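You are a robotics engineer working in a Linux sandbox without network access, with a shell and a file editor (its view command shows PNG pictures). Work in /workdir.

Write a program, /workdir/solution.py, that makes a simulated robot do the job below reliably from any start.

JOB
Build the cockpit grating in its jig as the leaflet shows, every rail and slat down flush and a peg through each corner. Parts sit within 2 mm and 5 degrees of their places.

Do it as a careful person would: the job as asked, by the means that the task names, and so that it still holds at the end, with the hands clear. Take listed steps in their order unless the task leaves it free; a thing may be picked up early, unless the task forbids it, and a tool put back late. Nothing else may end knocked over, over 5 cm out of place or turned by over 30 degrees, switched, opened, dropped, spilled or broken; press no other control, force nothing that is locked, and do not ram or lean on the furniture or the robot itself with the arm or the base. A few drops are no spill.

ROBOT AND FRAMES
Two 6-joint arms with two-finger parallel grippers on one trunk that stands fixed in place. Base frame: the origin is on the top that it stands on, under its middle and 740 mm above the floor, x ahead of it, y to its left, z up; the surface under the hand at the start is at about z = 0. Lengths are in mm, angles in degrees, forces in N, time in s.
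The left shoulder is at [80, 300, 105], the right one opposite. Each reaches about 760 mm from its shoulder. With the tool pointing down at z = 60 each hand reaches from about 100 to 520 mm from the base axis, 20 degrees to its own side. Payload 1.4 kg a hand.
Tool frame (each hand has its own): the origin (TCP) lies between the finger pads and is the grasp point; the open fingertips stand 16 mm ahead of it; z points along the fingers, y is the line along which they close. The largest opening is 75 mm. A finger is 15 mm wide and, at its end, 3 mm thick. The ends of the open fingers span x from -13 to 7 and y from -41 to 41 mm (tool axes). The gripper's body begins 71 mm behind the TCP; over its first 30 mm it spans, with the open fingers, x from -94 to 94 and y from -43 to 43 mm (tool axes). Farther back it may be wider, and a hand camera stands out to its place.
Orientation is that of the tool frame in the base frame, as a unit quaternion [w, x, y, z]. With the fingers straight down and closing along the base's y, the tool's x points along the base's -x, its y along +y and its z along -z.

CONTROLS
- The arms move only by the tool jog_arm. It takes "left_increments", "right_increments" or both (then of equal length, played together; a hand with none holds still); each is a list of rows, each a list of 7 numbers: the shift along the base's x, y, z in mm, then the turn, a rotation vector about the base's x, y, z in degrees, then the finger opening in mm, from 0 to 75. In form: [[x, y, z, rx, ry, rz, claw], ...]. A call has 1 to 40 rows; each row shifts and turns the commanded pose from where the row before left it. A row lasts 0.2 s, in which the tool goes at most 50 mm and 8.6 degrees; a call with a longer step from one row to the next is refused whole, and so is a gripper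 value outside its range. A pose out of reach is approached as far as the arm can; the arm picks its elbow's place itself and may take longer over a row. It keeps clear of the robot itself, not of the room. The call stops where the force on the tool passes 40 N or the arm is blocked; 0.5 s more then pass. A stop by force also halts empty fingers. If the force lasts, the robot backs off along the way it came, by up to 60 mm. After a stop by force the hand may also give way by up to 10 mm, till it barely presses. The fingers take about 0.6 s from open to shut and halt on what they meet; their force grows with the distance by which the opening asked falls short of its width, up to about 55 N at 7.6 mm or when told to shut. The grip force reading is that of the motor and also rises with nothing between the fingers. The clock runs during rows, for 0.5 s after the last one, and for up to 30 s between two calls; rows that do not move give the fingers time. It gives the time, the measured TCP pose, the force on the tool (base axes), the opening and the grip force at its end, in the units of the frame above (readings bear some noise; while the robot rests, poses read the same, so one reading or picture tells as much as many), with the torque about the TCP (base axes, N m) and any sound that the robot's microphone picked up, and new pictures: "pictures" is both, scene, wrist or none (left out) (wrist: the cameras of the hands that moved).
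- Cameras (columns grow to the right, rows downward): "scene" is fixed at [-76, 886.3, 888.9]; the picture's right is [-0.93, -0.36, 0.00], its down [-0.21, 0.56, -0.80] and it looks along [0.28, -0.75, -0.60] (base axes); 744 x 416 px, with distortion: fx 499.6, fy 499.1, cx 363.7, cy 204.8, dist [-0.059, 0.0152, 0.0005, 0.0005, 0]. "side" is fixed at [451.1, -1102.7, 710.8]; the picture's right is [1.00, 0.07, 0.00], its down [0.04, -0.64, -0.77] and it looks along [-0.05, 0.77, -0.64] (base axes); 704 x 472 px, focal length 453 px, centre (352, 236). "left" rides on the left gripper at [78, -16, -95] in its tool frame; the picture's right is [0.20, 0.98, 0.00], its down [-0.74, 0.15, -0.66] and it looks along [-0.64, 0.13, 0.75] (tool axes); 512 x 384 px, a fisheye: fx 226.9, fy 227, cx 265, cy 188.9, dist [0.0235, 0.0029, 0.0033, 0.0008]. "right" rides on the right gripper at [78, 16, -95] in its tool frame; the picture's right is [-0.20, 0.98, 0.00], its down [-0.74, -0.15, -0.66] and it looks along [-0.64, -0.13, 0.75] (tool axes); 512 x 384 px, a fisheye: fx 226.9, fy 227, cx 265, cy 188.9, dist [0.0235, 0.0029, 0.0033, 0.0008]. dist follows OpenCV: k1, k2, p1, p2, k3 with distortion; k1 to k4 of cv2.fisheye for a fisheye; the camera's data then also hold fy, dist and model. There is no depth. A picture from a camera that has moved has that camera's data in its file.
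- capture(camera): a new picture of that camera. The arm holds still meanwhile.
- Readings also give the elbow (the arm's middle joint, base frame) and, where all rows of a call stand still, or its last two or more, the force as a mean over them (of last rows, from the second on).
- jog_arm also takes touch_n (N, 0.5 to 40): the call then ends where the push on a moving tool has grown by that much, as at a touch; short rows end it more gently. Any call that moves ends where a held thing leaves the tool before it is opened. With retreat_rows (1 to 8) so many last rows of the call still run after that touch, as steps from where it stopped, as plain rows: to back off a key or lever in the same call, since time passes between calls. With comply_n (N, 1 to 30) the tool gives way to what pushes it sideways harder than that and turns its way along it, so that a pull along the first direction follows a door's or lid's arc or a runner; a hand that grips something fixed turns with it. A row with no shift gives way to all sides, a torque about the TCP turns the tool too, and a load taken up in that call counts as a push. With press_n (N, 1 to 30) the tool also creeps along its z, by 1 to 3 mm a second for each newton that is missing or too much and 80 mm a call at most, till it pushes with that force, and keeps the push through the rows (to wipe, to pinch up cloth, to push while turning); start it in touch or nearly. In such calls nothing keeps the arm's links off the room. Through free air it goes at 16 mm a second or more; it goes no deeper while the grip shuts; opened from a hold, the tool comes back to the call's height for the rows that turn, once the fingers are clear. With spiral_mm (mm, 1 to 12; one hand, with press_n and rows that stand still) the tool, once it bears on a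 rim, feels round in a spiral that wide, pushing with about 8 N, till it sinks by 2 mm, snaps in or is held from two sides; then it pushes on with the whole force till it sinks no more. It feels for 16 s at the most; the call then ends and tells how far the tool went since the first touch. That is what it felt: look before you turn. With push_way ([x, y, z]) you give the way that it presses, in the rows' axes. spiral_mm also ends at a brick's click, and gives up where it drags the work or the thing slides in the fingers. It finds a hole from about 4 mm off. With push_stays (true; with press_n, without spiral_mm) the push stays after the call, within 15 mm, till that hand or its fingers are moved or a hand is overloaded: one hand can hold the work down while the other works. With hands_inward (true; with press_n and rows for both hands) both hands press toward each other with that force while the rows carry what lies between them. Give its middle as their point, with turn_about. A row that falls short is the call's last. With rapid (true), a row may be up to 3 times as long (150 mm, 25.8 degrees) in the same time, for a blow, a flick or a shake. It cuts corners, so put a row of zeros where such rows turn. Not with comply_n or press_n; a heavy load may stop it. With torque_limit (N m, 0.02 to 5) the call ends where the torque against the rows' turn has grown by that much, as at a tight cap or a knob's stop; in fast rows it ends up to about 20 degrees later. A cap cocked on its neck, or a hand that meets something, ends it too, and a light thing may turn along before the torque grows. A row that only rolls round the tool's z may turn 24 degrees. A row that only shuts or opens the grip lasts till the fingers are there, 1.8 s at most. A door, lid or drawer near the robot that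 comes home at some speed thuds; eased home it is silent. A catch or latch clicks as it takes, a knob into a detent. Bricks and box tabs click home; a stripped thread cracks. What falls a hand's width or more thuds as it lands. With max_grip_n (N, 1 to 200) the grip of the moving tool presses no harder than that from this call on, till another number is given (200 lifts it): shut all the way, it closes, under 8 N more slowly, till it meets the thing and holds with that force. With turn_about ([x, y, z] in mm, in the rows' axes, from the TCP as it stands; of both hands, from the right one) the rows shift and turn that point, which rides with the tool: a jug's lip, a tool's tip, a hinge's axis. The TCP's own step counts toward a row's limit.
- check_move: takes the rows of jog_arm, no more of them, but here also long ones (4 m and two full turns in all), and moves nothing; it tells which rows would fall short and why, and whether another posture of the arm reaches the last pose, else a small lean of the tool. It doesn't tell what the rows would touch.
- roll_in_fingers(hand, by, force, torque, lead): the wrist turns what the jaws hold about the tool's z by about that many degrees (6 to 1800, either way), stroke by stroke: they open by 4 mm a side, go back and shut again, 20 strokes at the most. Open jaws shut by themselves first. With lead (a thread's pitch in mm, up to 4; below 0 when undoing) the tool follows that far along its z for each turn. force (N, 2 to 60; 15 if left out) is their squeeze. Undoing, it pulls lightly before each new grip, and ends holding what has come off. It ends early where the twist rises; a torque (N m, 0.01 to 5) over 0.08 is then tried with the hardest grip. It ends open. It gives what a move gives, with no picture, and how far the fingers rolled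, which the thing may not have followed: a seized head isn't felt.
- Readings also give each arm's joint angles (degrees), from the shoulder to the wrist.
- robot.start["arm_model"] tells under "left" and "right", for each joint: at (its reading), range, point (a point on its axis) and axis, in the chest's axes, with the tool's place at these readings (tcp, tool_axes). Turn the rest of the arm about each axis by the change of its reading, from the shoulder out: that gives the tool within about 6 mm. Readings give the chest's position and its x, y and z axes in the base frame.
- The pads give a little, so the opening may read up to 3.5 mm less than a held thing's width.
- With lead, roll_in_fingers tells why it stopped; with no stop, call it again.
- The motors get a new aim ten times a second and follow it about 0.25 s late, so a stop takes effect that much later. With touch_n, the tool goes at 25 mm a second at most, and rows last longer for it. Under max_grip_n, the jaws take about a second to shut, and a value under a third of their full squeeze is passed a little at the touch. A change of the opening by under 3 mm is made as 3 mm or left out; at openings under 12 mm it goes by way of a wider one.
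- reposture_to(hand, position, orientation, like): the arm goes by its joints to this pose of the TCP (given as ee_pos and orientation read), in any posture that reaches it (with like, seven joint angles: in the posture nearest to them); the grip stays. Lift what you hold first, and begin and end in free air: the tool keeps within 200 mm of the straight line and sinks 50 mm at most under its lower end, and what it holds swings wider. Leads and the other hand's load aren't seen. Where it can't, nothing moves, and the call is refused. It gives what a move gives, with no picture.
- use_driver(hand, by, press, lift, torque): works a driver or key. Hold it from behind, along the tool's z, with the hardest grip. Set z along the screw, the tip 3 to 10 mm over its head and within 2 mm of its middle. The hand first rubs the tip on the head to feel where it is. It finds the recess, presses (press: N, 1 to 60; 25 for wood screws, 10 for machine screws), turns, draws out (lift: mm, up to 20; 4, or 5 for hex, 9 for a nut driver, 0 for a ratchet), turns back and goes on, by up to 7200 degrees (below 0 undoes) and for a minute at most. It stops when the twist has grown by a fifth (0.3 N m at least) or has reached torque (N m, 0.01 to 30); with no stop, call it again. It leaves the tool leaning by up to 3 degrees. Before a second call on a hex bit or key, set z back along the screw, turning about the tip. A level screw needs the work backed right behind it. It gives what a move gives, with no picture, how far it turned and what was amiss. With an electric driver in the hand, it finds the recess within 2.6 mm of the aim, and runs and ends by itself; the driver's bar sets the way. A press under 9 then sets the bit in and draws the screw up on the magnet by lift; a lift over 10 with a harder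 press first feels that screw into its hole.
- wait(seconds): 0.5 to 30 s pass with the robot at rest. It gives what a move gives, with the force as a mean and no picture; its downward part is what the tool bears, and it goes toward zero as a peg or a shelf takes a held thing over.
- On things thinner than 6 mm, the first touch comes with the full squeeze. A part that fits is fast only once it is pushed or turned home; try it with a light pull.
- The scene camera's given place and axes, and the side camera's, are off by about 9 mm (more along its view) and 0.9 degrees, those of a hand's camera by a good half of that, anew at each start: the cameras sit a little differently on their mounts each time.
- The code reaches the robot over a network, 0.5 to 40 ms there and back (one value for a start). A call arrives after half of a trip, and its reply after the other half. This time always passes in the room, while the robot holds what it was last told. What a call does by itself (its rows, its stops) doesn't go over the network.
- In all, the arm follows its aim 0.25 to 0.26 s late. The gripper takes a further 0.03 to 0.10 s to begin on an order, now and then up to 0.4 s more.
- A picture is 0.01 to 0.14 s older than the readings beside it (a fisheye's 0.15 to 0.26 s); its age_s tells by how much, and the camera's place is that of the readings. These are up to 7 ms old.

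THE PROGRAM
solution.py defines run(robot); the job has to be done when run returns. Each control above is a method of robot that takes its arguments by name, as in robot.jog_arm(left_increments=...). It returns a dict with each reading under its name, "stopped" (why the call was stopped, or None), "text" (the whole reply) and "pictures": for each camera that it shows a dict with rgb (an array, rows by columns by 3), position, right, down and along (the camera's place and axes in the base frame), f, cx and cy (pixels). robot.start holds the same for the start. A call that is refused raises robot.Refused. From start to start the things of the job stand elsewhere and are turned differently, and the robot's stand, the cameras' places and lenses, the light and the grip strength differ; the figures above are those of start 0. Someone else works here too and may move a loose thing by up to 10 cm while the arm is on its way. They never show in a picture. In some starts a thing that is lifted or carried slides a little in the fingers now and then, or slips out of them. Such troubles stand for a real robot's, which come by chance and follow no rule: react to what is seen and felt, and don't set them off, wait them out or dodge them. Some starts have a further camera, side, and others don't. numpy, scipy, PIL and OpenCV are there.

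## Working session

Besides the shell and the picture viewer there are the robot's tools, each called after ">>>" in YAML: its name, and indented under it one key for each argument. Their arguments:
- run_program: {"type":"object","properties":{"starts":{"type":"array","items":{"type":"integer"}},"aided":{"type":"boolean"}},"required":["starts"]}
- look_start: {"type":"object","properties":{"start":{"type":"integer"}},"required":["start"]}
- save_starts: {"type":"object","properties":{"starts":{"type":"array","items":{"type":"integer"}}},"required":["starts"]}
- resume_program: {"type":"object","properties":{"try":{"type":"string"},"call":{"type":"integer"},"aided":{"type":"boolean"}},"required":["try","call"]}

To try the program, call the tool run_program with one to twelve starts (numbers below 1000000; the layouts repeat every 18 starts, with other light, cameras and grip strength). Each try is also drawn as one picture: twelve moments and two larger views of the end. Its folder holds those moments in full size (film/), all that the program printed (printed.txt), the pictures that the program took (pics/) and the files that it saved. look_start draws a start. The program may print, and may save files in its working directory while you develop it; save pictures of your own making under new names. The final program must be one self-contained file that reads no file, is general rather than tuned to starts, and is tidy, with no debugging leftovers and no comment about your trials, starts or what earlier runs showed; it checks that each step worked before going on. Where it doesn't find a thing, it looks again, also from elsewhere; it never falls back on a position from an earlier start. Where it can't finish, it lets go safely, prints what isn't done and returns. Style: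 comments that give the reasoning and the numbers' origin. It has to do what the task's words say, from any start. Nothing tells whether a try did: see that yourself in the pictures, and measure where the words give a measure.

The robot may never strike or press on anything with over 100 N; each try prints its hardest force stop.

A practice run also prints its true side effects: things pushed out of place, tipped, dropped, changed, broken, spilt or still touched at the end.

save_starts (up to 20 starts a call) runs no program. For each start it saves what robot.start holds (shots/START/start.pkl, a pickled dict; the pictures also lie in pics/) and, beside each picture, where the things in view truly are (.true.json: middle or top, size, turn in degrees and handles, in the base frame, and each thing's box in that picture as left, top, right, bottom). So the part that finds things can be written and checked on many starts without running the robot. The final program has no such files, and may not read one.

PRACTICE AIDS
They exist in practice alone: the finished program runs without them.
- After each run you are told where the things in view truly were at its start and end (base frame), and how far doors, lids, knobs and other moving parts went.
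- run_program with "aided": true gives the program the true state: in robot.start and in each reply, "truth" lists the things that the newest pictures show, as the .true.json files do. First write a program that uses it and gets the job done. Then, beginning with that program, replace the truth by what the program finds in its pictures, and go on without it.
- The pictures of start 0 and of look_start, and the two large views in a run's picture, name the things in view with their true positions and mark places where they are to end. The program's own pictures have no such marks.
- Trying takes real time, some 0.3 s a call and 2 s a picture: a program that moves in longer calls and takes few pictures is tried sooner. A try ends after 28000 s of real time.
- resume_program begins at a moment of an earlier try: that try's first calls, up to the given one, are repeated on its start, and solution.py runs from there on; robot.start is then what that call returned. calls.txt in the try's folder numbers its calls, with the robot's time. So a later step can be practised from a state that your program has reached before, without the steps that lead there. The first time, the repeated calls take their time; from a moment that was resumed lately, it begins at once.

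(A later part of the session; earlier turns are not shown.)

```bash
cd /workdir && cat src/10_frames.py src/20_shapes.py
```

```text
"""Build the cockpit grating in its jig.

The leaflet's order is kept: two long rails, two short rails, four corner pegs,
three long bearers, five cross slats.

Lengths are in mm, angles in radians unless multiplied by DEG. A pose is a 4x4
matrix; a twist is (rotation vector, shift) about a stated centre. Most helpers
also take whole stacks of poses, with NaN for what is out of reach.
"""
import collections
import functools
import itertools
import re

import cv2
import numpy as np
from numpy.lib.stride_tricks import sliding_window_view
from scipy.linalg import block_diag
from scipy.ndimage import gaussian_filter1d

DEG = np.pi / 180
HANDS = ("left", "right")


# ---------------------------------------------------------------- frames

def rot_axis(axis, angle):
    i, j = (axis + 1) % 3, (axis + 2) % 3
    R = np.zeros(np.shape(angle) + (3, 3))
    R[..., axis, axis] = 1
    R[..., i, i] = R[..., j, j] = np.cos(angle)
    R[..., j, i] = np.sin(angle)
    R[..., i, j] = -R[..., j, i]
    return R


rot_x, rot_y, rot_z = (functools.partial(rot_axis, axis) for axis in range(3))


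def rot_about(vector):
    return cv2.Rodrigues(np.array(vector, float))[0]


def rot_vector(R):
    w = np.array([R[2, 1] - R[1, 2], R[0, 2] - R[2, 0], R[1, 0] - R[0, 1]]) / 2
    s, c = np.linalg.norm(w), (np.trace(R) - 1) / 2
    if s < 1e-4:
        return w if c > 0 else cv2.Rodrigues(np.ascontiguousarray(R))[0].ravel()
    return w * np.arctan2(s, c) / s


def pose(R=np.eye(3), p=(0, 0, 0)):
    T = np.zeros(np.broadcast_shapes(R.shape[:-2], np.shape(p)[:-1]) + (4, 4))
    T[..., :3, :3], T[..., :3, 3], T[..., 3, 3] = R, p, 1
    return T


def shift(x=0.0, y=0.0, z=0.0):
    return pose(p=np.stack(np.broadcast_arrays(x, y, z), -1))


def inverse(T):
    R = np.swapaxes(T[..., :3, :3], -1, -2)
    return pose(R, -(R @ T[..., :3, 3:])[..., 0])


def apply(T, points):
    turned = points @ np.swapaxes(T[..., :3, :3], -1, -2)
    return turned + (T[..., :3, 3] if np.ndim(points) == 1 else T[..., None, :3, 3])


def unit(v):
    return v / (np.linalg.norm(v, axis=-1, keepdims=True) + 1e-12)


def heading(T):
    return np.arctan2(T[1, 0], T[0, 0])


def motion(twist, centre):
    """The rigid motion that a twist about this centre stands for."""
    R = rot_about(twist[:3])
    return pose(R, centre - R @ centre + twist[3:])


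def twist_between(T0, T1, centre):
    E = T1 @ inverse(T0)
    return np.r_[rot_vector(E[:3, :3]), apply(E, centre) - centre]


def blend(T0, T1, share):
    """A pose on the straight way from T0 to T1."""
    return motion(twist_between(T0, T1, T0[:3, 3]) * share, T0[:3, 3]) @ T0


def spread(turn, move):
    """Six standard deviations of a twist from degrees and millimetres."""
    return np.r_[np.broadcast_to(turn, 3) * DEG, np.broadcast_to(move, 3)]


# ---------------------------------------------------------------- the arms' build
# Link sizes are those of robot.start["arm_model"]. Joints here are: base turn,
# shoulder, elbow, wrist pitch, wrist lean, roll; all zero with the upper arm
# upright and the tool pointing down.

DOWN = np.diag([-1.0, 1.0, -1.0])
ARM_BASE = {"left": np.array([60.0, 300, 105]), "right": np.array([60.0, -300, 105])}
READ_SIGN = {"left": np.array([-1, 1, 1, 1, 1, 1]), "right": np.array([1, 1, 1, 1, -1, -1])}
SHOULDER, UPPER_ARM, FOREARM, WRIST = 20.0, 264.0, (245.0, 60.0), 74.05
TOOL = pose(DOWN, (-44.0, 0, -166.25))
# The elbow is straight at -76 degrees; close to that the arm's joints no longer follow from the tool's pose.
JOINT_MIN = np.array([-148, -88, -63, -178, -88, -118]) * DEG
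JOINT_MAX = np.array([148, 118, 85, -2, 88, 118]) * DEG


def links(hand, q):
    """The frames of the six links and of the tool."""
    q = np.moveaxis(q, -1, 0)
    steps = (pose(rot_z(q[0]), ARM_BASE[hand]), pose(rot_y(q[1]), (SHOULDER, 0, 0)),
             pose(rot_y(q[2]), (0, 0, UPPER_ARM)), pose(rot_y(q[3]), (FOREARM[0], 0, FOREARM[1])),
             pose(rot_x(q[4]), (0, 0, -WRIST)), pose(rot_z(q[5])), TOOL)
    return list(itertools.accumulate(steps, np.matmul))


def forward(hand, q):
    return links(hand, q)[-1]


def solve_joints(hand, T):
    """Joint angles for a tool pose, with the elbow up."""
    flange = T @ inverse(TOOL)
    wx, wy, wz = np.moveaxis(flange[..., :3, 3] - ARM_BASE[hand], -1, 0)
    turn = np.arctan2(wy, wx)
    M = rot_z(-turn) @ flange[..., :3, :3]
    pitch = np.arctan2(M[..., 0, 2], M[..., 2, 2])
    x = np.hypot(wx, wy) - SHOULDER + WRIST * np.sin(pitch)
    z = wz + WRIST * np.cos(pitch)
    fore = np.hypot(*FOREARM)
    c = (x * x + z * z - UPPER_ARM ** 2 - fore ** 2) / (2 * UPPER_ARM * fore)
    bend = np.arccos(np.where(np.abs(c) < 1, c, np.nan))
    shoulder = np.arctan2(x, z) - np.arctan2(fore * np.sin(bend), UPPER_ARM + fore * c)
    elbow = bend - np.arctan2(*FOREARM)
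    return np.stack([turn, shoulder, elbow, pitch - shoulder - elbow,
                     -np.arcsin(np.clip(M[..., 1, 2], -1, 1)), np.arctan2(M[..., 1, 0], M[..., 1, 1])], -1)


def joint_room(q):
    """How far the joint nearest to a limit is from it."""
    return np.nan_to_num(np.minimum(q - JOINT_MIN, JOINT_MAX - q).min(-1), nan=-1.0)


def read_pose(reply, hand):
    w, *v = unit(np.array(reply[hand + "_orientation"], float))
    return pose(rot_about(unit(np.array(v)) * 2 * np.arctan2(np.linalg.norm(v), w)),
                reply[hand + "_ee_pos"])


def read_joints(reply, hand):
    """Joint readings are rounded to 0.1 degree, so they are refined by the finer position reading."""
    q = (np.delete(reply[hand + "_joint angles"], 2) - [0, 0, 90, 90, 90, 0]) * READ_SIGN[hand] * DEG
    T = forward(hand, q)
    J = np.array([twist_between(T, forward(hand, q + 1e-4 * e), T[:3, 3]) for e in np.eye(6)]).T / 1e-4
    weight = 1 / spread(0.06, 0.1) ** 2
    miss = twist_between(T, read_pose(reply, hand), T[:3, 3])
    return q + np.linalg.solve((J.T * weight) @ J + np.eye(6) / (0.04 * DEG) ** 2, J.T @ (weight * miss))


def nominal_mount(hand):
    """The hand camera in the tool frame, as the task gives it."""
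    s = 1 if hand == "right" else -1
    u, _, v = np.linalg.svd([[-0.203 * s, -0.738, -0.643], [0.979, -0.153 * s, -0.133 * s], [0, -0.657, 0.754]])
    return pose(u @ v, (78, 16 * s, -94.4))


class Calibration:
    """Where an arm's tool and camera truly are, given its joint readings.

    The unknowns are joint offsets, the base's tilt and shift, the camera's mount,
    the joints' sag under gravity and their backlash. They differ at each start
    and are learnt from the pictures. USUAL is what this kind of arm measures on
    average (sag in degrees a N m), and SPREAD how far one may be from that.
    """
    OFFSET, TILT, SHIFT, MOUNT, SAG, BACKLASH = (slice(0, 6), slice(6, 8), slice(8, 11), slice(11, 17),
                                                 slice(17, 21), slice(21, 27))
    SPREAD = np.r_[np.array([1.5, 1.5, 1.5, 3, 2, 2]) * DEG, [0.7 * DEG] * 2, [12] * 3, spread(0.6, 6),
                   np.array([0.05, 0.1, 0.4, 0.4]) * DEG, [0.06 * DEG] * 6]
    USUAL = np.r_[np.zeros(17), 0.04, -0.05, 0.75, 0.75, -0.16, [-0.06] * 5] * DEG
    # Rough masses (kg) and centres of the links after the base, and each one's joint axis.
    MASSES = ((1.5, (0, 0, 130), 1), (1.0, (122, 0, 54), 1), (0.5, (0, 0, -57), 1), (1.1, (0, 0, -55), 0))
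    MEAN_TORQUE = np.array([8.0, 5.0, 0, 0])

    def __init__(self, hand):
        self.hand = hand
        self.values = self.USUAL.copy()
        self.nominal = nominal_mount(hand)

    def gravity_torque(self, q):
        frames = links(self.hand, q)[1:5]
        torque, mass, moment = [], 0, 0
        for T, (m, centre, axis) in zip(frames[::-1], self.MASSES[::-1]):
            mass, moment = mass + m, moment + m * apply(T, centre)
            lever = moment - mass * T[..., :3, 3]
            torque.insert(0, 9.81e-3 * (lever[..., 0] * T[..., 1, axis] - lever[..., 1] * T[..., 0, axis]))
        return np.stack(torque, -1) - self.MEAN_TORQUE

    def base(self, v):
        return motion(np.r_[v[self.TILT], 0, v[self.SHIFT]], ARM_BASE[self.hand])

    def joint_error(self, q, way, v):
        error = np.zeros(np.shape(q)) + v[self.OFFSET] + v[self.BACKLASH] * way
        error[..., 1:5] += v[self.SAG] * self.gravity_torque(q)
        return error

    def tool(self, q, way=0.0, values=None):
        """`way` is the sense, -1 to 1, in which each joint moved last."""
        v = self.values if values is None else values
        return self.base(v) @ forward(self.hand, q + self.joint_error(q, way, v))

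    def mount(self, values=None):
        v = self.values if values is None else values
        return motion(v[self.MOUNT], self.nominal[:3, 3]) @ self.nominal

    def camera(self, q, way, values=None):
        return self.tool(q, way, values) @ self.mount(values)

    def camera_slopes(self, q, way):
        """How the camera's twist changes with each unknown."""
        T = self.camera(q, way)
        steps = self.SPREAD * 1e-3
        return np.array([twist_between(T, self.camera(q, way, self.values + step), T[:3, 3])
                         for step in np.diag(steps)]).T / steps

    def joints(self, T, way=0.0):
        """The readings at which the tool truly is at T."""
        q = solve_joints(self.hand, inverse(self.base(self.values)) @ T)
        return q - self.joint_error(q, way, self.values)
# ---------------------------------------------------------------- the things' shapes
# The parts' outer sizes are the kit's; notches, holes and the jig were measured in
# close pictures. A bar lies along its x with its underside at z = 0.

LONG_RAIL, SHORT_RAIL, PEG, BEARER, SLAT = "long rail", "short rail", "corner peg", "long bearer", "cross slat"
JIG, RACK, LEAFLET = "jig", "peg rack", "leaflet"
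BARS = (LONG_RAIL, SHORT_RAIL, BEARER, SLAT)
PITCH = 42.0
BOARD_TOP, STOP_TOP, BAR_HEIGHT = 12.2, 18.6, 20.0
PEG_RADIUS, PEG_LENGTH = 5.85, 34.0
BEVEL = 0.7
RACK_HOLES, RACK_FLOOR = (-67.5, -22.5, 22.5, 67.5), 6.0
LEAFLET_LEAN = pose(rot_y(28 * DEG))
KIT = {LONG_RAIL: 2, SHORT_RAIL: 2, PEG: 4, BEARER: 3, SLAT: 5, RACK: 1, LEAFLET: 1}

BENCH, TEAK, BOARD, RED, PALE, STEEL, PAPER = range(7)
# Each material's colour on a face that looks up, and the shade of that face, of the
# four upright ones and of a bore's wall.
TOP_COLOURS = np.array([[105, 120, 145], [152, 104, 74], [182, 156, 124], [156, 100, 92], [200, 178, 145],
                        [95, 90, 85], [175, 172, 168]], float)
SHADES = np.array([1, 0.47, 0.47, 0.47, 0.47, 0.33])
PALETTE = (TOP_COLOURS[:, None] * SHADES[:, None]).reshape(-1, 3)


class Blocks:
    """A shape made of boxes (x0, x1, y0, y1, z0, z1, material), with bores and screw heads."""

    def __init__(self, boxes, bores=(), screws=()):
        boxes = np.array(boxes, float)
        self.los = np.minimum(boxes[:, 0:6:2], boxes[:, 1:6:2])
        self.his = np.maximum(boxes[:, 0:6:2], boxes[:, 1:6:2])
        self.lo, self.hi = self.los.min(0), self.his.max(0)
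        self.materials = boxes[:, 6].astype(int)
        self.bores, self.screws = bores, screws
        rows = list(self.straight_edges())
        for x, y, radius, _, top in (*bores, *screws):
            for a in np.linspace(0, 2 * np.pi, 14 if radius > 5 else 6, endpoint=False):
                out = np.array([np.cos(a), np.sin(a), 0])
                rows.append(np.r_[[x, y, top] + radius * out, -out[1], out[0], 0, 0, 0, 1, 0, 0, 0, 1])
        rows = np.array(rows)
        self.points, self.tangents, self.faces = rows[:, :3], rows[:, 3:6], rows[:, 6:12].reshape(-1, 2, 3)
        self.convex = rows[:, 12] > 0

    def straight_edges(self):
        """Points on the union's edges: where one or three of four neighbouring cells are solid."""
        grid = [np.unique(np.r_[self.los[:, a], self.his[:, a]].round(4)) for a in range(3)]
        cells = np.stack(np.meshgrid(*[(g[1:] + g[:-1]) / 2 for g in grid], indexing="ij"), -1)[..., None, :]
        solid = np.pad(((cells > self.los) & (cells < self.his)).all(-1).any(-1), 1)
        e = np.eye(3)
        for a, b, c in ((0, 1, 2), (1, 2, 0), (2, 0, 1)):
            for j, k in itertools.product(range(len(grid[b])), range(len(grid[c]))):
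                around = solid.transpose(a, b, c)[1:-1, j:j + 2, k:k + 2].reshape(-1, 4)
                count = around.sum(1)
                code = np.where(count == 1, around.argmax(1), np.where(count == 3, 4 + around.argmin(1), -1))
                cuts = np.r_[0, np.flatnonzero(np.diff(code)) + 1, len(code)]
                for first, last in zip(cuts, cuts[1:]):
                    if code[first] < 0:
                        continue
                    convex, corner = code[first] < 4, code[first] % 4
                    normals = np.r_[e[b] * (1 - corner // 2 * 2), e[c] * (1 - corner % 2 * 2)] * (1 if convex else -1)
                    start, length = grid[a][first], grid[a][last] - grid[a][first]
                    n, clear = max(1, round(length / (6 if length > 100 else 3.5))), min(1.2, length / 4)
                    for u in start + clear + (np.arange(n) + 0.5) * (length - 2 * clear) / n:
                        yield np.r_[e[a] * u + e[b] * grid[b][j] + e[c] * grid[c][k], e[a], normals, convex]

    def edges(self, eye):
        """Edge points that face the eye, their tangents, and how far the bevel sets their outline back."""
        sight = unit(eye - self.points)
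        facing = np.einsum("nfi,ni->nf", self.faces, sight)
        seen = np.where(self.convex, (facing > 0).any(1), (facing > 0).all(1))
        across = unit(np.cross(sight, self.tangents))
        reach = np.einsum("nfi,ni->nf", self.faces, across)
        outline = self.convex & (reach.prod(1) > 0)
        setback = -BEVEL * (outline * np.sign(reach[:, 0]) * np.abs(reach).min(1))[:, None] * across
        return self.points[seen], self.tangents[seen], setback[seen]

    def cast(self, eye, rays):
        """The rays that hit: their index, distance, the face's normal and its material."""
        slope = 1 / np.where(np.abs(rays) < 1e-9, 1e-9, rays)
        a, b = (self.lo - eye) * slope, (self.hi - eye) * slope
        hit = np.flatnonzero(np.maximum(np.minimum(a, b).max(1), 0) < np.maximum(a, b).min(1))
        a, b = (self.los - eye) * slope[hit, None], (self.his - eye) * slope[hit, None]
        near = np.minimum(a, b)
        depth = near.max(2)
        depth[(depth > np.maximum(a, b).min(2)) | (depth < 0)] = np.inf
        row = np.flatnonzero(np.isfinite(depth).any(1))
        box = depth[row].argmin(1)
        hit, depth, axis = hit[row], depth[row, box], near[row, box].argmax(1)
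        rays, material = rays[hit], self.materials[box]
        normal = -np.eye(3)[axis] * np.sign(rays)
        at, keep = eye + rays * depth[:, None], np.ones(len(hit), bool)
        for x, y, radius, bottom, top in self.bores:
            inside = (axis == 2) & (np.hypot(at[:, 0] - x, at[:, 1] - y) < radius)
            normal[inside] = 0
            out = at[inside] + rays[inside] * (top - bottom) / np.abs(rays[inside, 2:])
            keep[inside] = np.hypot(out[:, 0] - x, out[:, 1] - y) > radius
        for x, y, radius, _, _ in self.screws:
            material[(axis == 2) & (np.hypot(at[:, 0] - x, at[:, 1] - y) < radius)] = STEEL
        return hit[keep], depth[keep], normal[keep], material[keep]

    def distance(self, points):
        """Signed distance of points from the shape."""
        out = np.maximum(self.los - points[:, None], points[:, None] - self.his)
        return (np.linalg.norm(np.maximum(out, 0), axis=2) + np.minimum(out.max(2), 0)).min(1)

    def skin(self):
        """Points that stand for the shape in tests for room."""
        return self.points[self.convex][::3]


class Dowel:
    """A peg, along z from its foot."""
    lo = np.array([-PEG_RADIUS, -PEG_RADIUS, 0])
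    hi = np.array([PEG_RADIUS, PEG_RADIUS, PEG_LENGTH])

    @staticmethod
    def ring(angles):
        return np.stack([np.cos(angles), np.sin(angles), 0 * angles], 1)

    def edges(self, eye):
        toward = np.arctan2(eye[1], eye[0])
        half = np.arccos(min(1, PEG_RADIUS / (np.hypot(eye[0], eye[1]) + 1e-6)))
        angles = np.arange(16) * np.pi / 8
        out, along = self.ring(toward + angles), self.ring(toward + angles + np.pi / 2)
        points, tangents, setback = [], [], []
        for z, sense in ((0, -1), (PEG_LENGTH, 1)):
            rim = out * PEG_RADIUS + [0, 0, z]
            across = unit(np.cross(eye - rim, along))
            a, b = (across * out).sum(1), across[:, 2] * sense
            seen = (np.cos(angles) > np.cos(half)) | ((eye[2] - z) * sense > 0)
            points.append(rim[seen])
            tangents.append(along[seen])
            setback.append((-BEVEL * ((a * b > 0) * np.sign(a) * np.minimum(abs(a), abs(b)))[:, None] * across)[seen])
        heights = np.outer(np.arange(2, PEG_LENGTH - 1, 2.0), [0, 0, 1])
        for side in self.ring(toward + np.array([-half, half])):
            points.append(side * PEG_RADIUS + heights)
            tangents.append(0 * heights + [0, 0, 1])
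            setback.append(0 * heights)
        return np.concatenate(points), np.concatenate(tangents), np.concatenate(setback)

    def cast(self, eye, rays):
        a, b = rays[:, 0] ** 2 + rays[:, 1] ** 2 + 1e-12, rays[:, :2] @ eye[:2]
        root = b * b - a * (eye[:2] @ eye[:2] - PEG_RADIUS ** 2)
        hit = np.flatnonzero(root > 0)
        rays, a, b, root = rays[hit], a[hit], b[hit], np.sqrt(root[hit])
        rise = np.where(np.abs(rays[:, 2]) < 1e-9, 1e-9, rays[:, 2])
        caps = np.sort([-eye[2] / rise, (PEG_LENGTH - eye[2]) / rise], axis=0)
        wall = (-b - root) / a
        depth = np.maximum(caps[0], wall)
        keep = (depth < np.minimum(caps[1], (root - b) / a)) & (depth > 0)
        normal = np.where((caps[0] > wall)[:, None], np.outer(-np.sign(rise), [0, 0, 1]),
                          (eye + rays * depth[:, None]) * [1, 1, 0] / PEG_RADIUS)
        return hit[keep], depth[keep], normal[keep], np.full(keep.sum(), PALE)

    def distance(self, points):
        out = np.stack([np.hypot(points[:, 0], points[:, 1]) - PEG_RADIUS,
                        np.abs(points[:, 2] - PEG_LENGTH / 2) - PEG_LENGTH / 2], 1)
        return np.linalg.norm(np.maximum(out, 0), axis=1) + np.minimum(out.max(1), 0)

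    def skin(self):
        ring = self.ring(np.arange(8) * np.pi / 4) * PEG_RADIUS
        return np.concatenate([ring + [0, 0, z] for z in np.linspace(0, PEG_LENGTH, 5)])


def teeth(half_length, notches):
    """The spans of wood that notches 20.5 mm wide leave standing along a bar."""
    ends = [-half_length, *(PITCH * (k - (notches - 1) / 2) + s * 10.25 for k in range(notches) for s in (-1, 1)),
            half_length]
    return list(zip(ends[::2], ends[1::2]))


def make_shapes():
    corners = list(itertools.product((-1, 1), repeat=2))
    jig = [(-162.2, 162.2, -120.2, 120.2, 0, BOARD_TOP, BOARD)]
    for a, b in corners:
        for x0, x1, y0, y1 in ((148.4, 160, 58, 118.4), (99.9, 148.4, 106.6, 118.4), (99.9, 113.9, 59.55, 73.5)):
            jig.append((a * x0, a * x1, b * y0, b * y1, BOARD_TOP, STOP_TOP, RED))
    # Both kinds of rail have their pockets on their +y side.
    return {
        JIG: Blocks(jig, screws=[(a * 42, b * 63, 3.55, BOARD_TOP, BOARD_TOP) for a, b in corners]),
        LONG_RAIL: Blocks([(-148, 148, -16, 16, 0, 10, TEAK), (-115.75, 115.75, -16, 3.8, 10, 20, TEAK)]
                          + [(a, b, 3.8, 16, 10, 20, TEAK) for a, b in teeth(115.75, 5)],
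                          bores=[(x, 0, 6.0, 0, 10) for x in (-132, 132)]),
        SHORT_RAIL: Blocks([(-73.8, 73.8, -16, 16, 0, 10, TEAK), (-106, 106, -16, 3.8, 10, 20, TEAK)]
                           + [(a, b, 3.8, 16, 10, 20, TEAK) for a, b in teeth(106, 3)],
                           bores=[(x, 0, 6.0, 10, 20) for x in (-90, 90)]),
        BEARER: Blocks([(-115.75, 115.75, -10, 10, 0, 10, TEAK)]
                       + [(a, b, -10, 10, 10, 20, TEAK) for a, b in teeth(128, 5)]),
        SLAT: Blocks([(-86, 86, -10, 10, 10, 20, TEAK)] + [(a, b, -10, 10, 0, 10, TEAK) for a, b in teeth(73.8, 3)]),
        PEG: Dowel(),
        RACK: Blocks([(-100, 100, -15, 15, 0, 20, PALE)], bores=[(x, 0, 6.5, 0, 20) for x in RACK_HOLES]),
        LEAFLET: Blocks([(0, 2, -210, 210, 0, 297, PAPER)]),
    }


SHAPES = make_shapes()

# A finger's cross-sections in the tool frame, from tip to root: z, x from, x to, thickness.
FINGER = np.array([[19.5, 2, 6, 2.4], [12, -7, 7, 4], [0, -19, 7, 7], [-20, -39, 7, 14], [-40, -65, 7, 25],
                   [-56, -100, 7, 31]])
# The point of a fingertip that a picture shows as its apex; y counts outward from the pad.
FINGER_APEX = np.array([4.0, 1.2, 19.0])
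# Where the shut fingers touch a flat top.
TIP = np.array([4.0, 0, 18.3])


class Thing:
    """Something on the bench, with the pose it is believed to have."""

    def __init__(self, kind, T):
        self.kind, self.shape, self.T = kind, SHAPES[kind], T
        self.box = box_corners(self.shape.lo, self.shape.hi)
        self.middle = self.box.mean(0)
        self.radius = np.linalg.norm(self.shape.hi - self.middle)
        self.seat = None

    @property
    def centre(self):
        return apply(self.T, self.middle)

    @property
    def corners(self):
        return apply(self.T, self.box)

    def distance(self, points):
        return self.shape.distance(apply(inverse(self.T), points))


def box_corners(lo, hi):
    return np.array(list(itertools.product(*zip(lo, hi))))


def resting_poses(kind):
    """The ways in which a thing can lie on level ground with its middle over the origin, upright first."""
    shape = SHAPES[kind]
    if kind == PEG:
        turns = [np.eye(3), rot_y(np.pi / 2)]
    elif kind in BARS:
        ends = (0, np.pi) if kind in (LONG_RAIL, SHORT_RAIL) else (0,)
        turns = [rot_z(end) @ rot_x(k * np.pi / 2) for k in range(4) for end in ends]
    else:
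        turns = [np.eye(3)]
    boxes = [box_corners(shape.lo, shape.hi) @ R.T for R in turns]
    return [pose(R, -np.r_[box.mean(0)[:2], box[:, 2].min()]) for R, box in zip(turns, boxes)]
```

```bash
cd /workdir && cat src/30_vision.py src/40_scene.py
```

```text
# ---------------------------------------------------------------- fitting shapes to pictures

class Lens:
    """A hand camera's fisheye."""

    def __init__(self, picture):
        self.focal = np.array([picture["f"], picture.get("fy", picture["f"])])
        self.centre = np.array([picture["cx"], picture["cy"]])
        self.series = np.r_[picture["dist"][3::-1], 1]

    def project(self, points):
        r = np.hypot(points[..., 0], points[..., 1]) + 1e-9
        t = np.arctan2(r, points[..., 2])
        return points[..., :2] * (t * np.polyval(self.series, t * t) / r)[..., None] * self.focal + self.centre

    def rays(self, pixels):
        a = (pixels - self.centre) / self.focal
        t = r = np.hypot(a[..., 0], a[..., 1]) + 1e-9
        for _ in range(5):
            t = r / np.polyval(self.series, t * t)
        return np.concatenate([a * (np.sin(t) / r)[..., None], np.cos(t)[..., None]], -1)


def sample(image, pixels):
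    pixels = pixels.astype(np.float32)
    return cv2.remap(image, pixels[..., 0], pixels[..., 1], cv2.INTER_LINEAR, borderMode=cv2.BORDER_REPLICATE)


def look_up(image, pixels):
    """As `sample`, for a list of any length."""
    padded = np.pad(pixels, ((0, 1000 - len(pixels) % 1000), (0, 0)))
    return sample(image, padded.reshape(-1, 1000, 2)).ravel()[:len(pixels)]


def tones(rgb):
    """Log brightness and two log colour ratios: steps in them don't depend on light or colour cast."""
    r, g, b = np.moveaxis(np.log(rgb + 8.0), -1, 0)
    return np.stack([(r + g + b) / 3, 1.5 * (r - g), 1.5 * (g - b)], -1)


def ramp(values, zero, one):
    return np.clip((values - zero) / (one - zero), 0, 1)


def cast(things, eye, rays):
    """For each ray the distance to what it meets, that face's place in the palette and the thing's index."""
    depth = np.where(rays[:, 2] < -1e-6, -eye[2] / np.minimum(rays[:, 2], -1e-6), 1e5)
    colour, owner = np.zeros(len(rays), int), np.full(len(rays), -1)
    for k, thing in enumerate(things):
        R, offset = thing.T[:3, :3], thing.centre - eye
        gap = offset @ offset - thing.radius ** 2
        near = np.flatnonzero(rays @ offset > np.sqrt(gap)) if gap > 0 else np.arange(len(rays))
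        if len(near):
            hit, t, normal, material = thing.shape.cast((eye - thing.T[:3, 3]) @ R, rays[near] @ R)
            hit = near[hit]
            # A thing believed to lie a little under the bench's top still covers it.
            front = t < depth[hit] + 8 * (owner[hit] < 0)
            hit, normal = hit[front], normal[front] @ R.T
            side = np.round(np.arctan2(normal[:, 1], normal[:, 0]) / (np.pi / 2)).astype(int) % 4
            face = np.where(normal[:, 2] > 0.5, 0, np.where(normal.any(1), 1 + side, 5))
            depth[hit], colour[hit], owner[hit] = t[front], material[front] * len(SHADES) + face, k
    return depth, colour, owner


def gripper_mask(lens, mount, opening, size):
    """The pixels that a hand's own fingers and body cover."""
    mask = np.zeros(size, np.uint8)

    def cover(corners):
        corners = np.array(corners, float)
        fine = corners[:, None, None] + (corners[None, :, None] - corners[:, None, None]) * np.linspace(0, 1, 5)[:, None]
        pixels = lens.project(apply(inverse(mount), fine.reshape(-1, 3)))
        cv2.fillConvexPoly(mask, cv2.convexHull(pixels.round().astype(np.int32)), 1)

    for side, k in itertools.product((-1, 1), range(len(FINGER) - 1)):
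        cover([(x, side * (opening / 2 + y), z) for z, x0, x1, t in FINGER[k:k + 2] for x in (x0, x1) for y in (0, t)])
    cover(list(itertools.product((2, -100), (-54, 54), (-58, -85))))
    cover(list(itertools.product((-10, -80), (-32, 32), (-85, -260))))
    return cv2.dilate(mask, np.ones((3, 3), np.uint8)) > 0


class Edges:
    """Points on the things' edges and, along each one's normal, the places where a picture matches it."""

    def choose(self, expected, tolerance):
        """Each point's best match near the expected shift: its shift, weight (0 to 1) and error."""
        weight = self.score * np.exp(-0.5 * ((self.shifts - expected[:, None]) / tolerance[:, None]) ** 2)
        best = np.arange(len(weight)), weight.argmax(1)
        return self.shifts[best], weight[best], self.errors[best]

    def agreement(self, thing):
        """The share of a thing's edges that the picture confirms, and how many there were to see."""
        own = (self.owner == self.things.index(thing)) & self.telling if thing in self.things else np.zeros(0, bool)
        return (float(self.weight[own].mean()), int(own.sum())) if own.any() else (0.0, 0)


class View:
    """A hand camera's picture, the arm's readings with it, and the pose the camera is believed to have."""
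    ACROSS = np.arange(-3.75, 4, 0.5)                                  # a profile's pixels across an edge
    WINDOW = np.exp(-0.5 * (np.arange(-3.5, 3.6, 0.5) / 2.2) ** 2)
    BLUR = 2.0                                                         # the cameras' blur, in half pixels
    CLOSE = 1.5                                                        # the reach of the last, finest pass

    def __init__(self, picture, calibration, q, way, opening):
        self.rgb, self.lens = picture["rgb"], Lens(picture)
        self.calibration, self.q, self.way, self.opening = calibration, q, way, opening
        self.palette, self.edges = PALETTE, None
        self.reset()

    def reset(self):
        """Take the camera's pose, and what its own hand hides, from the calibration as it stands."""
        self.T = self.calibration.camera(self.q, self.way)
        self.hidden = gripper_mask(self.lens, self.calibration.mount(), self.opening, self.rgb.shape[:2])
        v, u = np.indices(self.hidden.shape)
        # The fisheye's picture ends in a circle of about 262 pixels.
        usable = ~self.hidden & (np.hypot(u - self.lens.centre[0], v - self.lens.centre[1]) < 258)
        usable = np.pad(usable[2:-2, 2:-2], 2).astype(np.uint8)
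        self.free = cv2.distanceTransform(usable, cv2.DIST_L2, 3)

    def stuff(self):
        """For each pixel how much it looks like bench, any wood, teak, pale wood and paper (0 to 255).

        The fingers are neutral grey, which takes out the colour cast. Against them the two colour
        ratios sum to -0.35 on the bench, 0.5 on pale wood and 1.0 on teak, and pale wood has the
        second above the first by 0.16.
        """
        tone = tones(cv2.GaussianBlur(self.rgb.astype(np.float32), (0, 0), 0.6))
        light, a, b = np.moveaxis(tone, -1, 0)
        grey = np.median(tone[self.hidden & (light > 2.8) & (light < 4.5)], axis=0)
        warmth, yellow = a + b - grey[1] - grey[2], cv2.blur(b - a - grey[2] + grey[1], (3, 3))
        bench, wood, teak = ramp(warmth, -0.08, -0.22), ramp(warmth, 0.03, 0.42), ramp(warmth, 0.6, 0.85)
        pale = wood * ramp(yellow, 0.05, 0.12) * (1 - teak)
        paper = (1 - bench) * ramp(warmth, 0.35, 0.2) * ramp(light - grey[0], 0.65, 0.95)
        paper = cv2.morphologyEx(paper, cv2.MORPH_CLOSE, np.ones((25, 25), np.uint8))
        return (np.stack([bench, wood, teak, pale, paper]) * 255).astype(np.uint8)

    @property
    def eye(self):
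        return self.T[:3, 3]

    def project(self, points):
        return self.lens.project((points - self.eye) @ self.T[:3, :3])

    def rays(self, pixels):
        return self.lens.rays(pixels) @ self.T[:3, :3].T

    def margin(self, pixels):
        """How many pixels these places lie from anything that can't be used."""
        u, v = np.moveaxis(pixels.round().astype(int), -1, 0)
        return self.free[v.clip(0, self.free.shape[0] - 1), u.clip(0, self.free.shape[1] - 1)]

    def sight_of(self, thing):
        """How well the view can show a thing: the share of it in the picture, over its distance squared."""
        points = apply(thing.T, thing.shape.skin())
        return np.mean((self.margin(self.project(points)) > 3) * 300 ** 2 / ((points - self.eye) ** 2).sum(1))

    def visible_edges(self, targets, things):
        found = [[], [], [], []]
        for k, thing in enumerate(targets):
            points, tangents, setback = thing.shape.edges(apply(inverse(thing.T), self.eye))
            R = thing.T[:3, :3]
            for column, part in zip(found, (apply(thing.T, points), tangents @ R.T, setback @ R.T, [k] * len(points))):
                column.append(part)
        points, tangents, setback, owner = map(np.concatenate, found)
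        pixels, distance = self.project(points), np.linalg.norm(points - self.eye, axis=1)
        seen = self.margin(pixels) > 3
        seen[seen] = cast(things, self.eye, unit(points[seen] - self.eye))[0] > distance[seen] - 1 - 9 * (points[seen, 2] < 0)
        slopes = np.stack([self.project(points + 0.01 * e) - pixels for e in np.eye(3)], -1) / 0.01
        along = np.einsum("nij,nj->ni", slopes, tangents)
        # Edges seen end-on say nothing; of the rest one per 2.5 pixels and direction is enough.
        seen &= np.linalg.norm(along, axis=1) * distance > 0.3 * self.lens.focal[0]
        direction = np.round(np.arctan2(along[:, 1], along[:, 0]) / (np.pi / 3)) % 3
        cell = np.where(seen, np.c_[pixels // 2.5, direction].astype(int) @ [3000, 3, 1], -1)
        keep = np.unique(cell, return_index=True)[1]
        keep = keep[seen[keep]]
        e = Edges()
        e.things, e.points, e.owner, e.uv, e.along = list(targets), points[keep], owner[keep], pixels[keep], unit(along[keep])
        e.normal = e.along[:, ::-1] * [-1, 1]
        e.slope = np.einsum("ni,nij->nj", e.normal, slopes[keep])
        e.setback = (e.slope * setback[keep]).sum(1)
        return e

    def measure(self, e, things, reach):
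        """Draw the profile expected across each edge and look for it within `reach` pixels."""
        def line(steps):
            return e.uv[:, None] + e.normal[:, None] * steps[:, None]

        e.reach = reach
        e.colours = cast(things, self.eye, self.rays(line(self.ACROSS).reshape(-1, 2)))[1].reshape(len(e.uv), -1)
        pixels = line(np.arange(-3.75 - reach, 4 + reach, 0.5))
        image = self.rgb.astype(np.float32)
        profile = sum(sample(image, pixels + a * e.along[:, None]) for a in (-1.2, 0, 1.2)) / 3
        e.profile = gaussian_filter1d(profile, 1.0, axis=1, mode="nearest")
        seen = np.diff(tones(e.profile), axis=1)
        paint = self.palette[e.colours]
        if reach <= self.CLOSE:
            # Soft shadows bias a match, so once the edge is found each side takes the colour it shows.
            half, skip = len(self.ACROSS) // 2, int(2 * reach)
            for side in (1, -1):
                colours = e.colours[:, ::side][:, :half]
                run = np.cumprod(colours == colours[:, :1], axis=1) > 0
                shown = e.profile[:, ::side][:, skip + 1:skip + 3].mean(1, keepdims=True)
                np.copyto(paint[:, ::side][:, :half], shown, where=(run & run[:, 5:6])[..., None])
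        drawn = np.diff(tones(gaussian_filter1d(paint, self.BLUR, axis=1, mode="nearest")), axis=1)

        size = len(self.WINDOW)
        product = np.einsum("nscu,nuc->ns", sliding_window_view(seen, size, axis=1), drawn * self.WINDOW[:, None])
        seen_power = sliding_window_view((seen * seen).sum(2), size, axis=1) @ self.WINDOW
        drawn_power = ((drawn * drawn).sum(2) @ self.WINDOW + 1e-9)[:, None]
        # 4e-4 is the power that grain alone gives a profile.
        likeness = product / np.sqrt(drawn_power * (seen_power + 4e-4))
        steps = np.arange(-reach, reach + 0.1, 0.5)
        likeness[self.margin(line(steps)) < 2.5] = 0
        e.telling = drawn_power[:, 0] > 1e-3
        a, b, c = likeness[:, :-2], likeness[:, 1:-1], likeness[:, 2:]
        peak = (b >= a) & (b > c) & (b > 0.5) & e.telling[:, None]
        gain = np.maximum(product / drawn_power, 1e-3)[:, 1:-1]
        e.shifts = steps[1:-1] + peak * 0.25 * (a - c) / np.minimum(a - 2 * b + c, -1e-6) - e.setback[:, None]
        e.score = peak * np.clip((b - 0.45) / 0.45, 0, 1) * np.minimum(1, np.minimum(1.7 * gain, 2.5 / gain))
        e.errors = np.sqrt(0.3 ** 2 + 5e-4 / np.minimum(drawn_power, seen_power[:, 1:-1] + 1e-6))

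    def learn_colours(self, e, shifts):
        """Fit the palette to the matched profiles, since the faces' shades depend on the light."""
        good = np.flatnonzero(e.weight > 0.3)
        if len(good) < 20:
            return
        first = np.round((shifts + e.setback + e.reach)[good] * 2).astype(int).clip(0, int(4 * e.reach))
        seen = e.profile[good[:, None], first[:, None] + np.arange(len(self.ACROSS))][:, 2:-2].reshape(-1, 3)
        mix = gaussian_filter1d(np.eye(len(PALETTE), dtype=np.float32)[e.colours[good]], self.BLUR, axis=1, mode="nearest")
        mix = mix[:, 2:-2].reshape(-1, len(PALETTE))
        usual = PALETTE * seen.mean(0) / (mix @ PALETTE).mean(0)
        self.palette = np.maximum(np.linalg.solve(mix.T @ mix + 8 * np.eye(len(usual)), mix.T @ seen + 8 * usual), 5)

    def best_fit(self, targets, covariance, things, riders=(), tries=1):
        """Fit from the believed poses and from others that are likely too, and keep the best."""
        items = [self, *targets]
        before, fits = [item.T for item in items], []
        draws = np.random.default_rng(0).normal(size=(tries, len(covariance))) @ np.linalg.cholesky(covariance).T
        draws[:2] = 0
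        for k, start in enumerate(draws):
            edges = self.fit(targets, covariance, things, riders, start, 1.2 if k else 2.5)
            if edges:
                fits.append((edges.support, edges, [item.T for item in items]))
            for item, T in zip(items, before):
                item.T = T
        _, edges, after = max(fits, key=lambda fit: fit[0], default=(0, None, before))
        for item, T in zip(items, after):
            item.T = T
        return edges

    def fit(self, targets, covariance, things, riders, start, deviations):
        """Move the camera and the targets till their edges match the picture.

        `covariance` is that of the twists of camera and targets, in this order; the edges are
        sought within so many of its deviations at first. Riders move along with the camera. Returns the edges, with
        the twists and their new covariance, or None if nothing is in view.
        """
        def advance(twists):
            middles = [self.eye] + [thing.centre for thing in targets]
            moves = [motion(twist, middle) for twist, middle in zip(twists.reshape(-1, 6), middles)]
            for item, move in zip([self, *targets], moves):
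                item.T = (moves[0] @ move if item in riders else move) @ item.T

        prior = np.linalg.inv(covariance)
        total, reach = start.copy(), None
        advance(start)
        while reach != self.CLOSE:
            e = self.visible_edges(targets, things)
            if len(e.points) < 4:
                return None
            J = np.zeros((len(e.points), len(prior)))
            J[:, :6] = -np.c_[np.cross(e.points - self.eye, e.slope), e.slope]
            for k, thing in enumerate(targets):
                own = e.owner == k
                J[own, 6 * k + 6:6 * k + 12] = np.c_[np.cross(e.points[own] - thing.centre, e.slope[own]), e.slope[own]]
                if thing in riders:
                    J[own, :6] = 0
            if reach is None:
                variance = ((J @ covariance) * J).sum(1)
                counts = np.bincount(e.owner, minlength=len(targets))
                far = np.clip(deviations * np.sqrt(np.bincount(e.owner, variance, len(targets)) / (counts + 1)), 4, 28)
                reach = np.ceil(far.max())
            else:
                reach = max(np.floor(0.6 * reach), 2.5) if reach > 2.5 else self.CLOSE
            self.measure(e, things, reach)
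            step, limit = np.zeros(len(prior)), np.minimum(reach, far[e.owner])
            for tolerance in np.geomspace(np.maximum(0.6 * limit, 1), np.maximum(0.15 * limit, 0.8), 7):
                shifts, e.weight, errors = e.choose(J @ step, tolerance)
                # Neighbouring points err alike, so six of them count as one.
                weights = e.weight / (errors ** 2 + (0.25 * tolerance) ** 2) / 6
                information = (J.T * weights) @ J + prior
                step = np.linalg.solve(information, J.T @ (weights * shifts) - prior @ total)
            total += step
            advance(step)
            if reach > self.CLOSE:
                edges = e
                if reach <= 5:
                    self.learn_colours(e, shifts)
        edges.twists, edges.covariance = total, np.linalg.inv(information)
        edges.support = (edges.weight[edges.telling] - 0.3).sum() - total @ prior @ total / 2
        return edges


def find_fingertips(pictures, lens, mount, opening):
    """The pixels of both fingertips, or None.

    The fingers are dark and stay put in the picture, so the brightest of several
    pictures shows them as two clean wedges.
    """
    bright = np.max([cv2.GaussianBlur(rgb.max(2).astype(np.float32), (0, 0), 0.6) for rgb in pictures], axis=0)
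    ahead, aside = np.meshgrid(np.arange(-34, 34, 0.25), np.arange(-30, 30, 0.25), indexing="ij")
    tips = []
    for side in (-1, 1):
        points = (np.array([FINGER_APEX, FINGER_APEX + [0, 1.8, -16]]) + [0, opening / 2, 0]) * [1, side, 1]
        tip, root = lens.project(apply(inverse(mount), points))
        axis = unit(tip - root)
        pixels = tip + ahead[..., None] * axis + aside[..., None] * axis[::-1] * [-1, 1]
        patch = sample(bright, pixels)
        dark, light = np.percentile(patch[:20], 12), np.percentile(patch[-100:], 30)
        labels = cv2.connectedComponents((patch < (dark + light) / 2).astype(np.uint8))[1]
        if light < 1.4 * dark or not labels[:8].any():
            return None
        wedge = labels == np.bincount(labels[:8][labels[:8] > 0]).argmax()
        end = np.flatnonzero(wedge.any(1))[-1]
        # A fingertip is under 12 pixels wide.
        if not 10 < end < len(wedge) - 8 or wedge[end - 8].sum() > 48:
            return None
        tips.append(pixels[end - 8:end - 3][wedge[end - 8:end - 3]].mean(0) + 1.5 * axis)
    return np.array(tips)
# ---------------------------------------------------------------- what is believed about the bench

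class Load:
    """A part in a hand: its pose in the frame of the hand's camera, and that pose's covariance."""

    def __init__(self, thing, mount, hold, width):
        self.thing, self.grasp, self.width = thing, inverse(mount) @ hold, width
        self.doubt = np.diag(spread(1.0, 0.8) ** 2)
        # Between flat pads it can pivot, and slide two ways.
        moves = [inverse(mount) @ motion(twist, TIP) @ hold for twist in np.diag(spread([0, 7, 0], [6, 0, 3]))]
        slides = np.array([twist_between(self.grasp, T, apply(self.grasp, thing.middle)) for T in moves])
        self.slide = slides.T @ slides

    def enter(self, view, doubt):
        """Put the part where the view should show it, and give this covariance in the base's axes."""
        self.thing.T = view.T @ self.grasp
        turn = np.kron(np.eye(2), view.T[:3, :3])
        return turn @ doubt @ turn.T

    def learn(self, view, covariance):
        turn = np.kron(np.eye(2), view.T[:3, :3])
        self.grasp, self.doubt = inverse(view.T) @ self.thing.T, turn.T @ covariance @ turn

    def follow_slide(self, view, things):
        """Take it that the part has slid in the fingers if that explains the picture clearly better."""
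        self.doubt = self.doubt + np.diag(spread(0.15, 0.15) ** 2) + self.slide / 400
        still, slid = (view.best_fit([self.thing], block_diag(1e-12 * np.eye(6), self.enter(view, doubt)),
                                     [*things, self.thing], [self.thing], tries)
                       for doubt, tries in ((self.doubt, 1), (self.doubt + self.slide, 6)))
        if slid and slid.support > (1.1 * max(still.support, 0) + 1 if still else 0):
            self.learn(view, 4 * slid.covariance[6:, 6:])


class Scene:
    """One Kalman filter over both arms' calibrations and the poses of all things at rest."""
    # What the calibration leaves unexplained in a camera's pose, anew in each picture.
    JITTER = spread(0.12, 0.4)

    def __init__(self):
        self.calibrations = {hand: Calibration(hand) for hand in HANDS}
        self.things, self.bench = [], None
        self.P = np.diag(np.tile(Calibration.SPREAD, len(HANDS)) ** 2)

    def span(self, item):
        """Where a hand's or a thing's unknowns stand in the state."""
        size = len(Calibration.SPREAD)
        if item in HANDS:
            return np.arange(size) + size * HANDS.index(item)
        return np.arange(6) + size * len(HANDS) + 6 * self.things.index(item)

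    def add(self, thing, doubt):
        self.things.append(thing)
        self.P = np.pad(self.P, (0, 6))
        self.loosen(thing, doubt)
        return thing

    def remove(self, thing):
        self.P = np.delete(np.delete(self.P, self.span(thing), 0), self.span(thing), 1)
        self.things.remove(thing)

    def loosen(self, thing, doubt):
        """Allow that the thing has moved by about this much."""
        self.P[self.span(thing), self.span(thing)] += doubt ** 2

    def tie(self, thing, anchor, doubt):
        """Take it that the thing is where it is believed to be, relative to another, within this much."""
        ride = np.eye(len(self.P))
        lever = np.block([[np.eye(3), np.zeros((3, 3))], [np.cross(np.eye(3), thing.centre - anchor.centre).T, np.eye(3)]])
        ride[self.span(thing)] = lever @ ride[self.span(anchor)]
        self.P = ride @ self.P @ ride.T
        self.loosen(thing, doubt)

    def doubt(self, thing):
        return np.sqrt(np.diag(self.P)[self.span(thing)])

    def of_kind(self, *kinds):
        return [thing for thing in self.things if thing.kind in kinds]

    @property
    def jig(self):
        return next(iter(self.of_kind(JIG)), None)

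    def absent(self, kind):
        return KIT[kind] - len(self.of_kind(kind))

    def step(self, change):
        for hand, calibration in self.calibrations.items():
            calibration.values += change[self.span(hand)]
        for thing in self.things:
            thing.T = motion(change[self.span(thing)], thing.centre) @ thing.T

    def measure(self, H, miss, noise):
        """The plain Kalman update for H @ state = miss."""
        gain = np.linalg.solve(H @ self.P @ H.T + np.diag(noise ** 2), H @ self.P).T
        self.step(gain @ miss)
        self.P -= gain @ H @ self.P
        self.P = (self.P + self.P.T) / 2

    def learn_mount(self, hand, lens, tips, opening):
        """The fingertips' pixels tie the camera to the fingers."""
        calibration = self.calibrations[hand]
        points = (FINGER_APEX + [0, opening / 2, 0]) * [[1, -1, 1], [1, 1, 1]]

        def pixels(values):
            return lens.project(apply(inverse(calibration.mount(values)), points)).ravel()

        H = np.zeros((4, len(self.P)))
        steps = Calibration.SPREAD * 1e-3
        H[:, self.span(hand)] = np.array([pixels(calibration.values + step) - pixels(calibration.values)
                                          for step in np.diag(steps)]).T / steps
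        self.measure(H, tips.ravel() - pixels(calibration.values), np.full(4, 0.7))

    def slopes(self, view, targets):
        """How the twists of the view's camera and of the targets follow from the state."""
        H = np.zeros((6 + 6 * len(targets), len(self.P)))
        H[:6, self.span(view.calibration.hand)] = view.calibration.camera_slopes(view.q, view.way)
        for k, thing in enumerate(targets):
            H[np.arange(6) + 6 * k + 6, self.span(thing)] = 1
        return H

    def place_roughly(self, view, thing, T, noise):
        """Learn that the view, with its pose as it stands, shows the thing about at T."""
        H = self.slopes(view, [thing])
        carried = np.r_[H[:3], H[3:6] + np.cross(H[:3].T, thing.centre - view.eye).T]
        self.measure(H[6:] - carried, twist_between(thing.T, T, thing.centre), noise)

    def observe(self, view, load=None, tries=1, slack=1.0):
        """Fit a view, the load of its hand included, and learn from it if it bears the belief out."""
        view.reset()
        if load:
            load.follow_slide(view, self.things)
        targets = [thing for thing in self.things if view.sight_of(thing) > 0.02]
        riders = [load.thing] if load else []
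        H = self.slopes(view, targets)
        prior = H @ self.P @ H.T
        prior[:6, :6] += np.diag((slack * self.JITTER) ** 2)
        n, joint = len(prior), prior
        if load:
            joint = block_diag(prior, load.enter(view, load.doubt))
        before = [thing.T for thing in targets]
        view.edges = view.best_fit(targets + riders, joint, self.things + riders, riders, tries) if len(joint) > 6 else None
        for thing, T in zip(targets, before):
            thing.T = T
        if view.edges and view.edges.support > 0:
            gain = np.linalg.solve(prior, H @ self.P).T
            self.step(gain @ view.edges.twists[:n])
            self.P -= gain @ (prior - view.edges.covariance[:n, :n]) @ gain.T
            self.P = (self.P + self.P.T) / 2
            if load:
                load.learn(view, view.edges.covariance[n:, n:])
            return True
        return False
```

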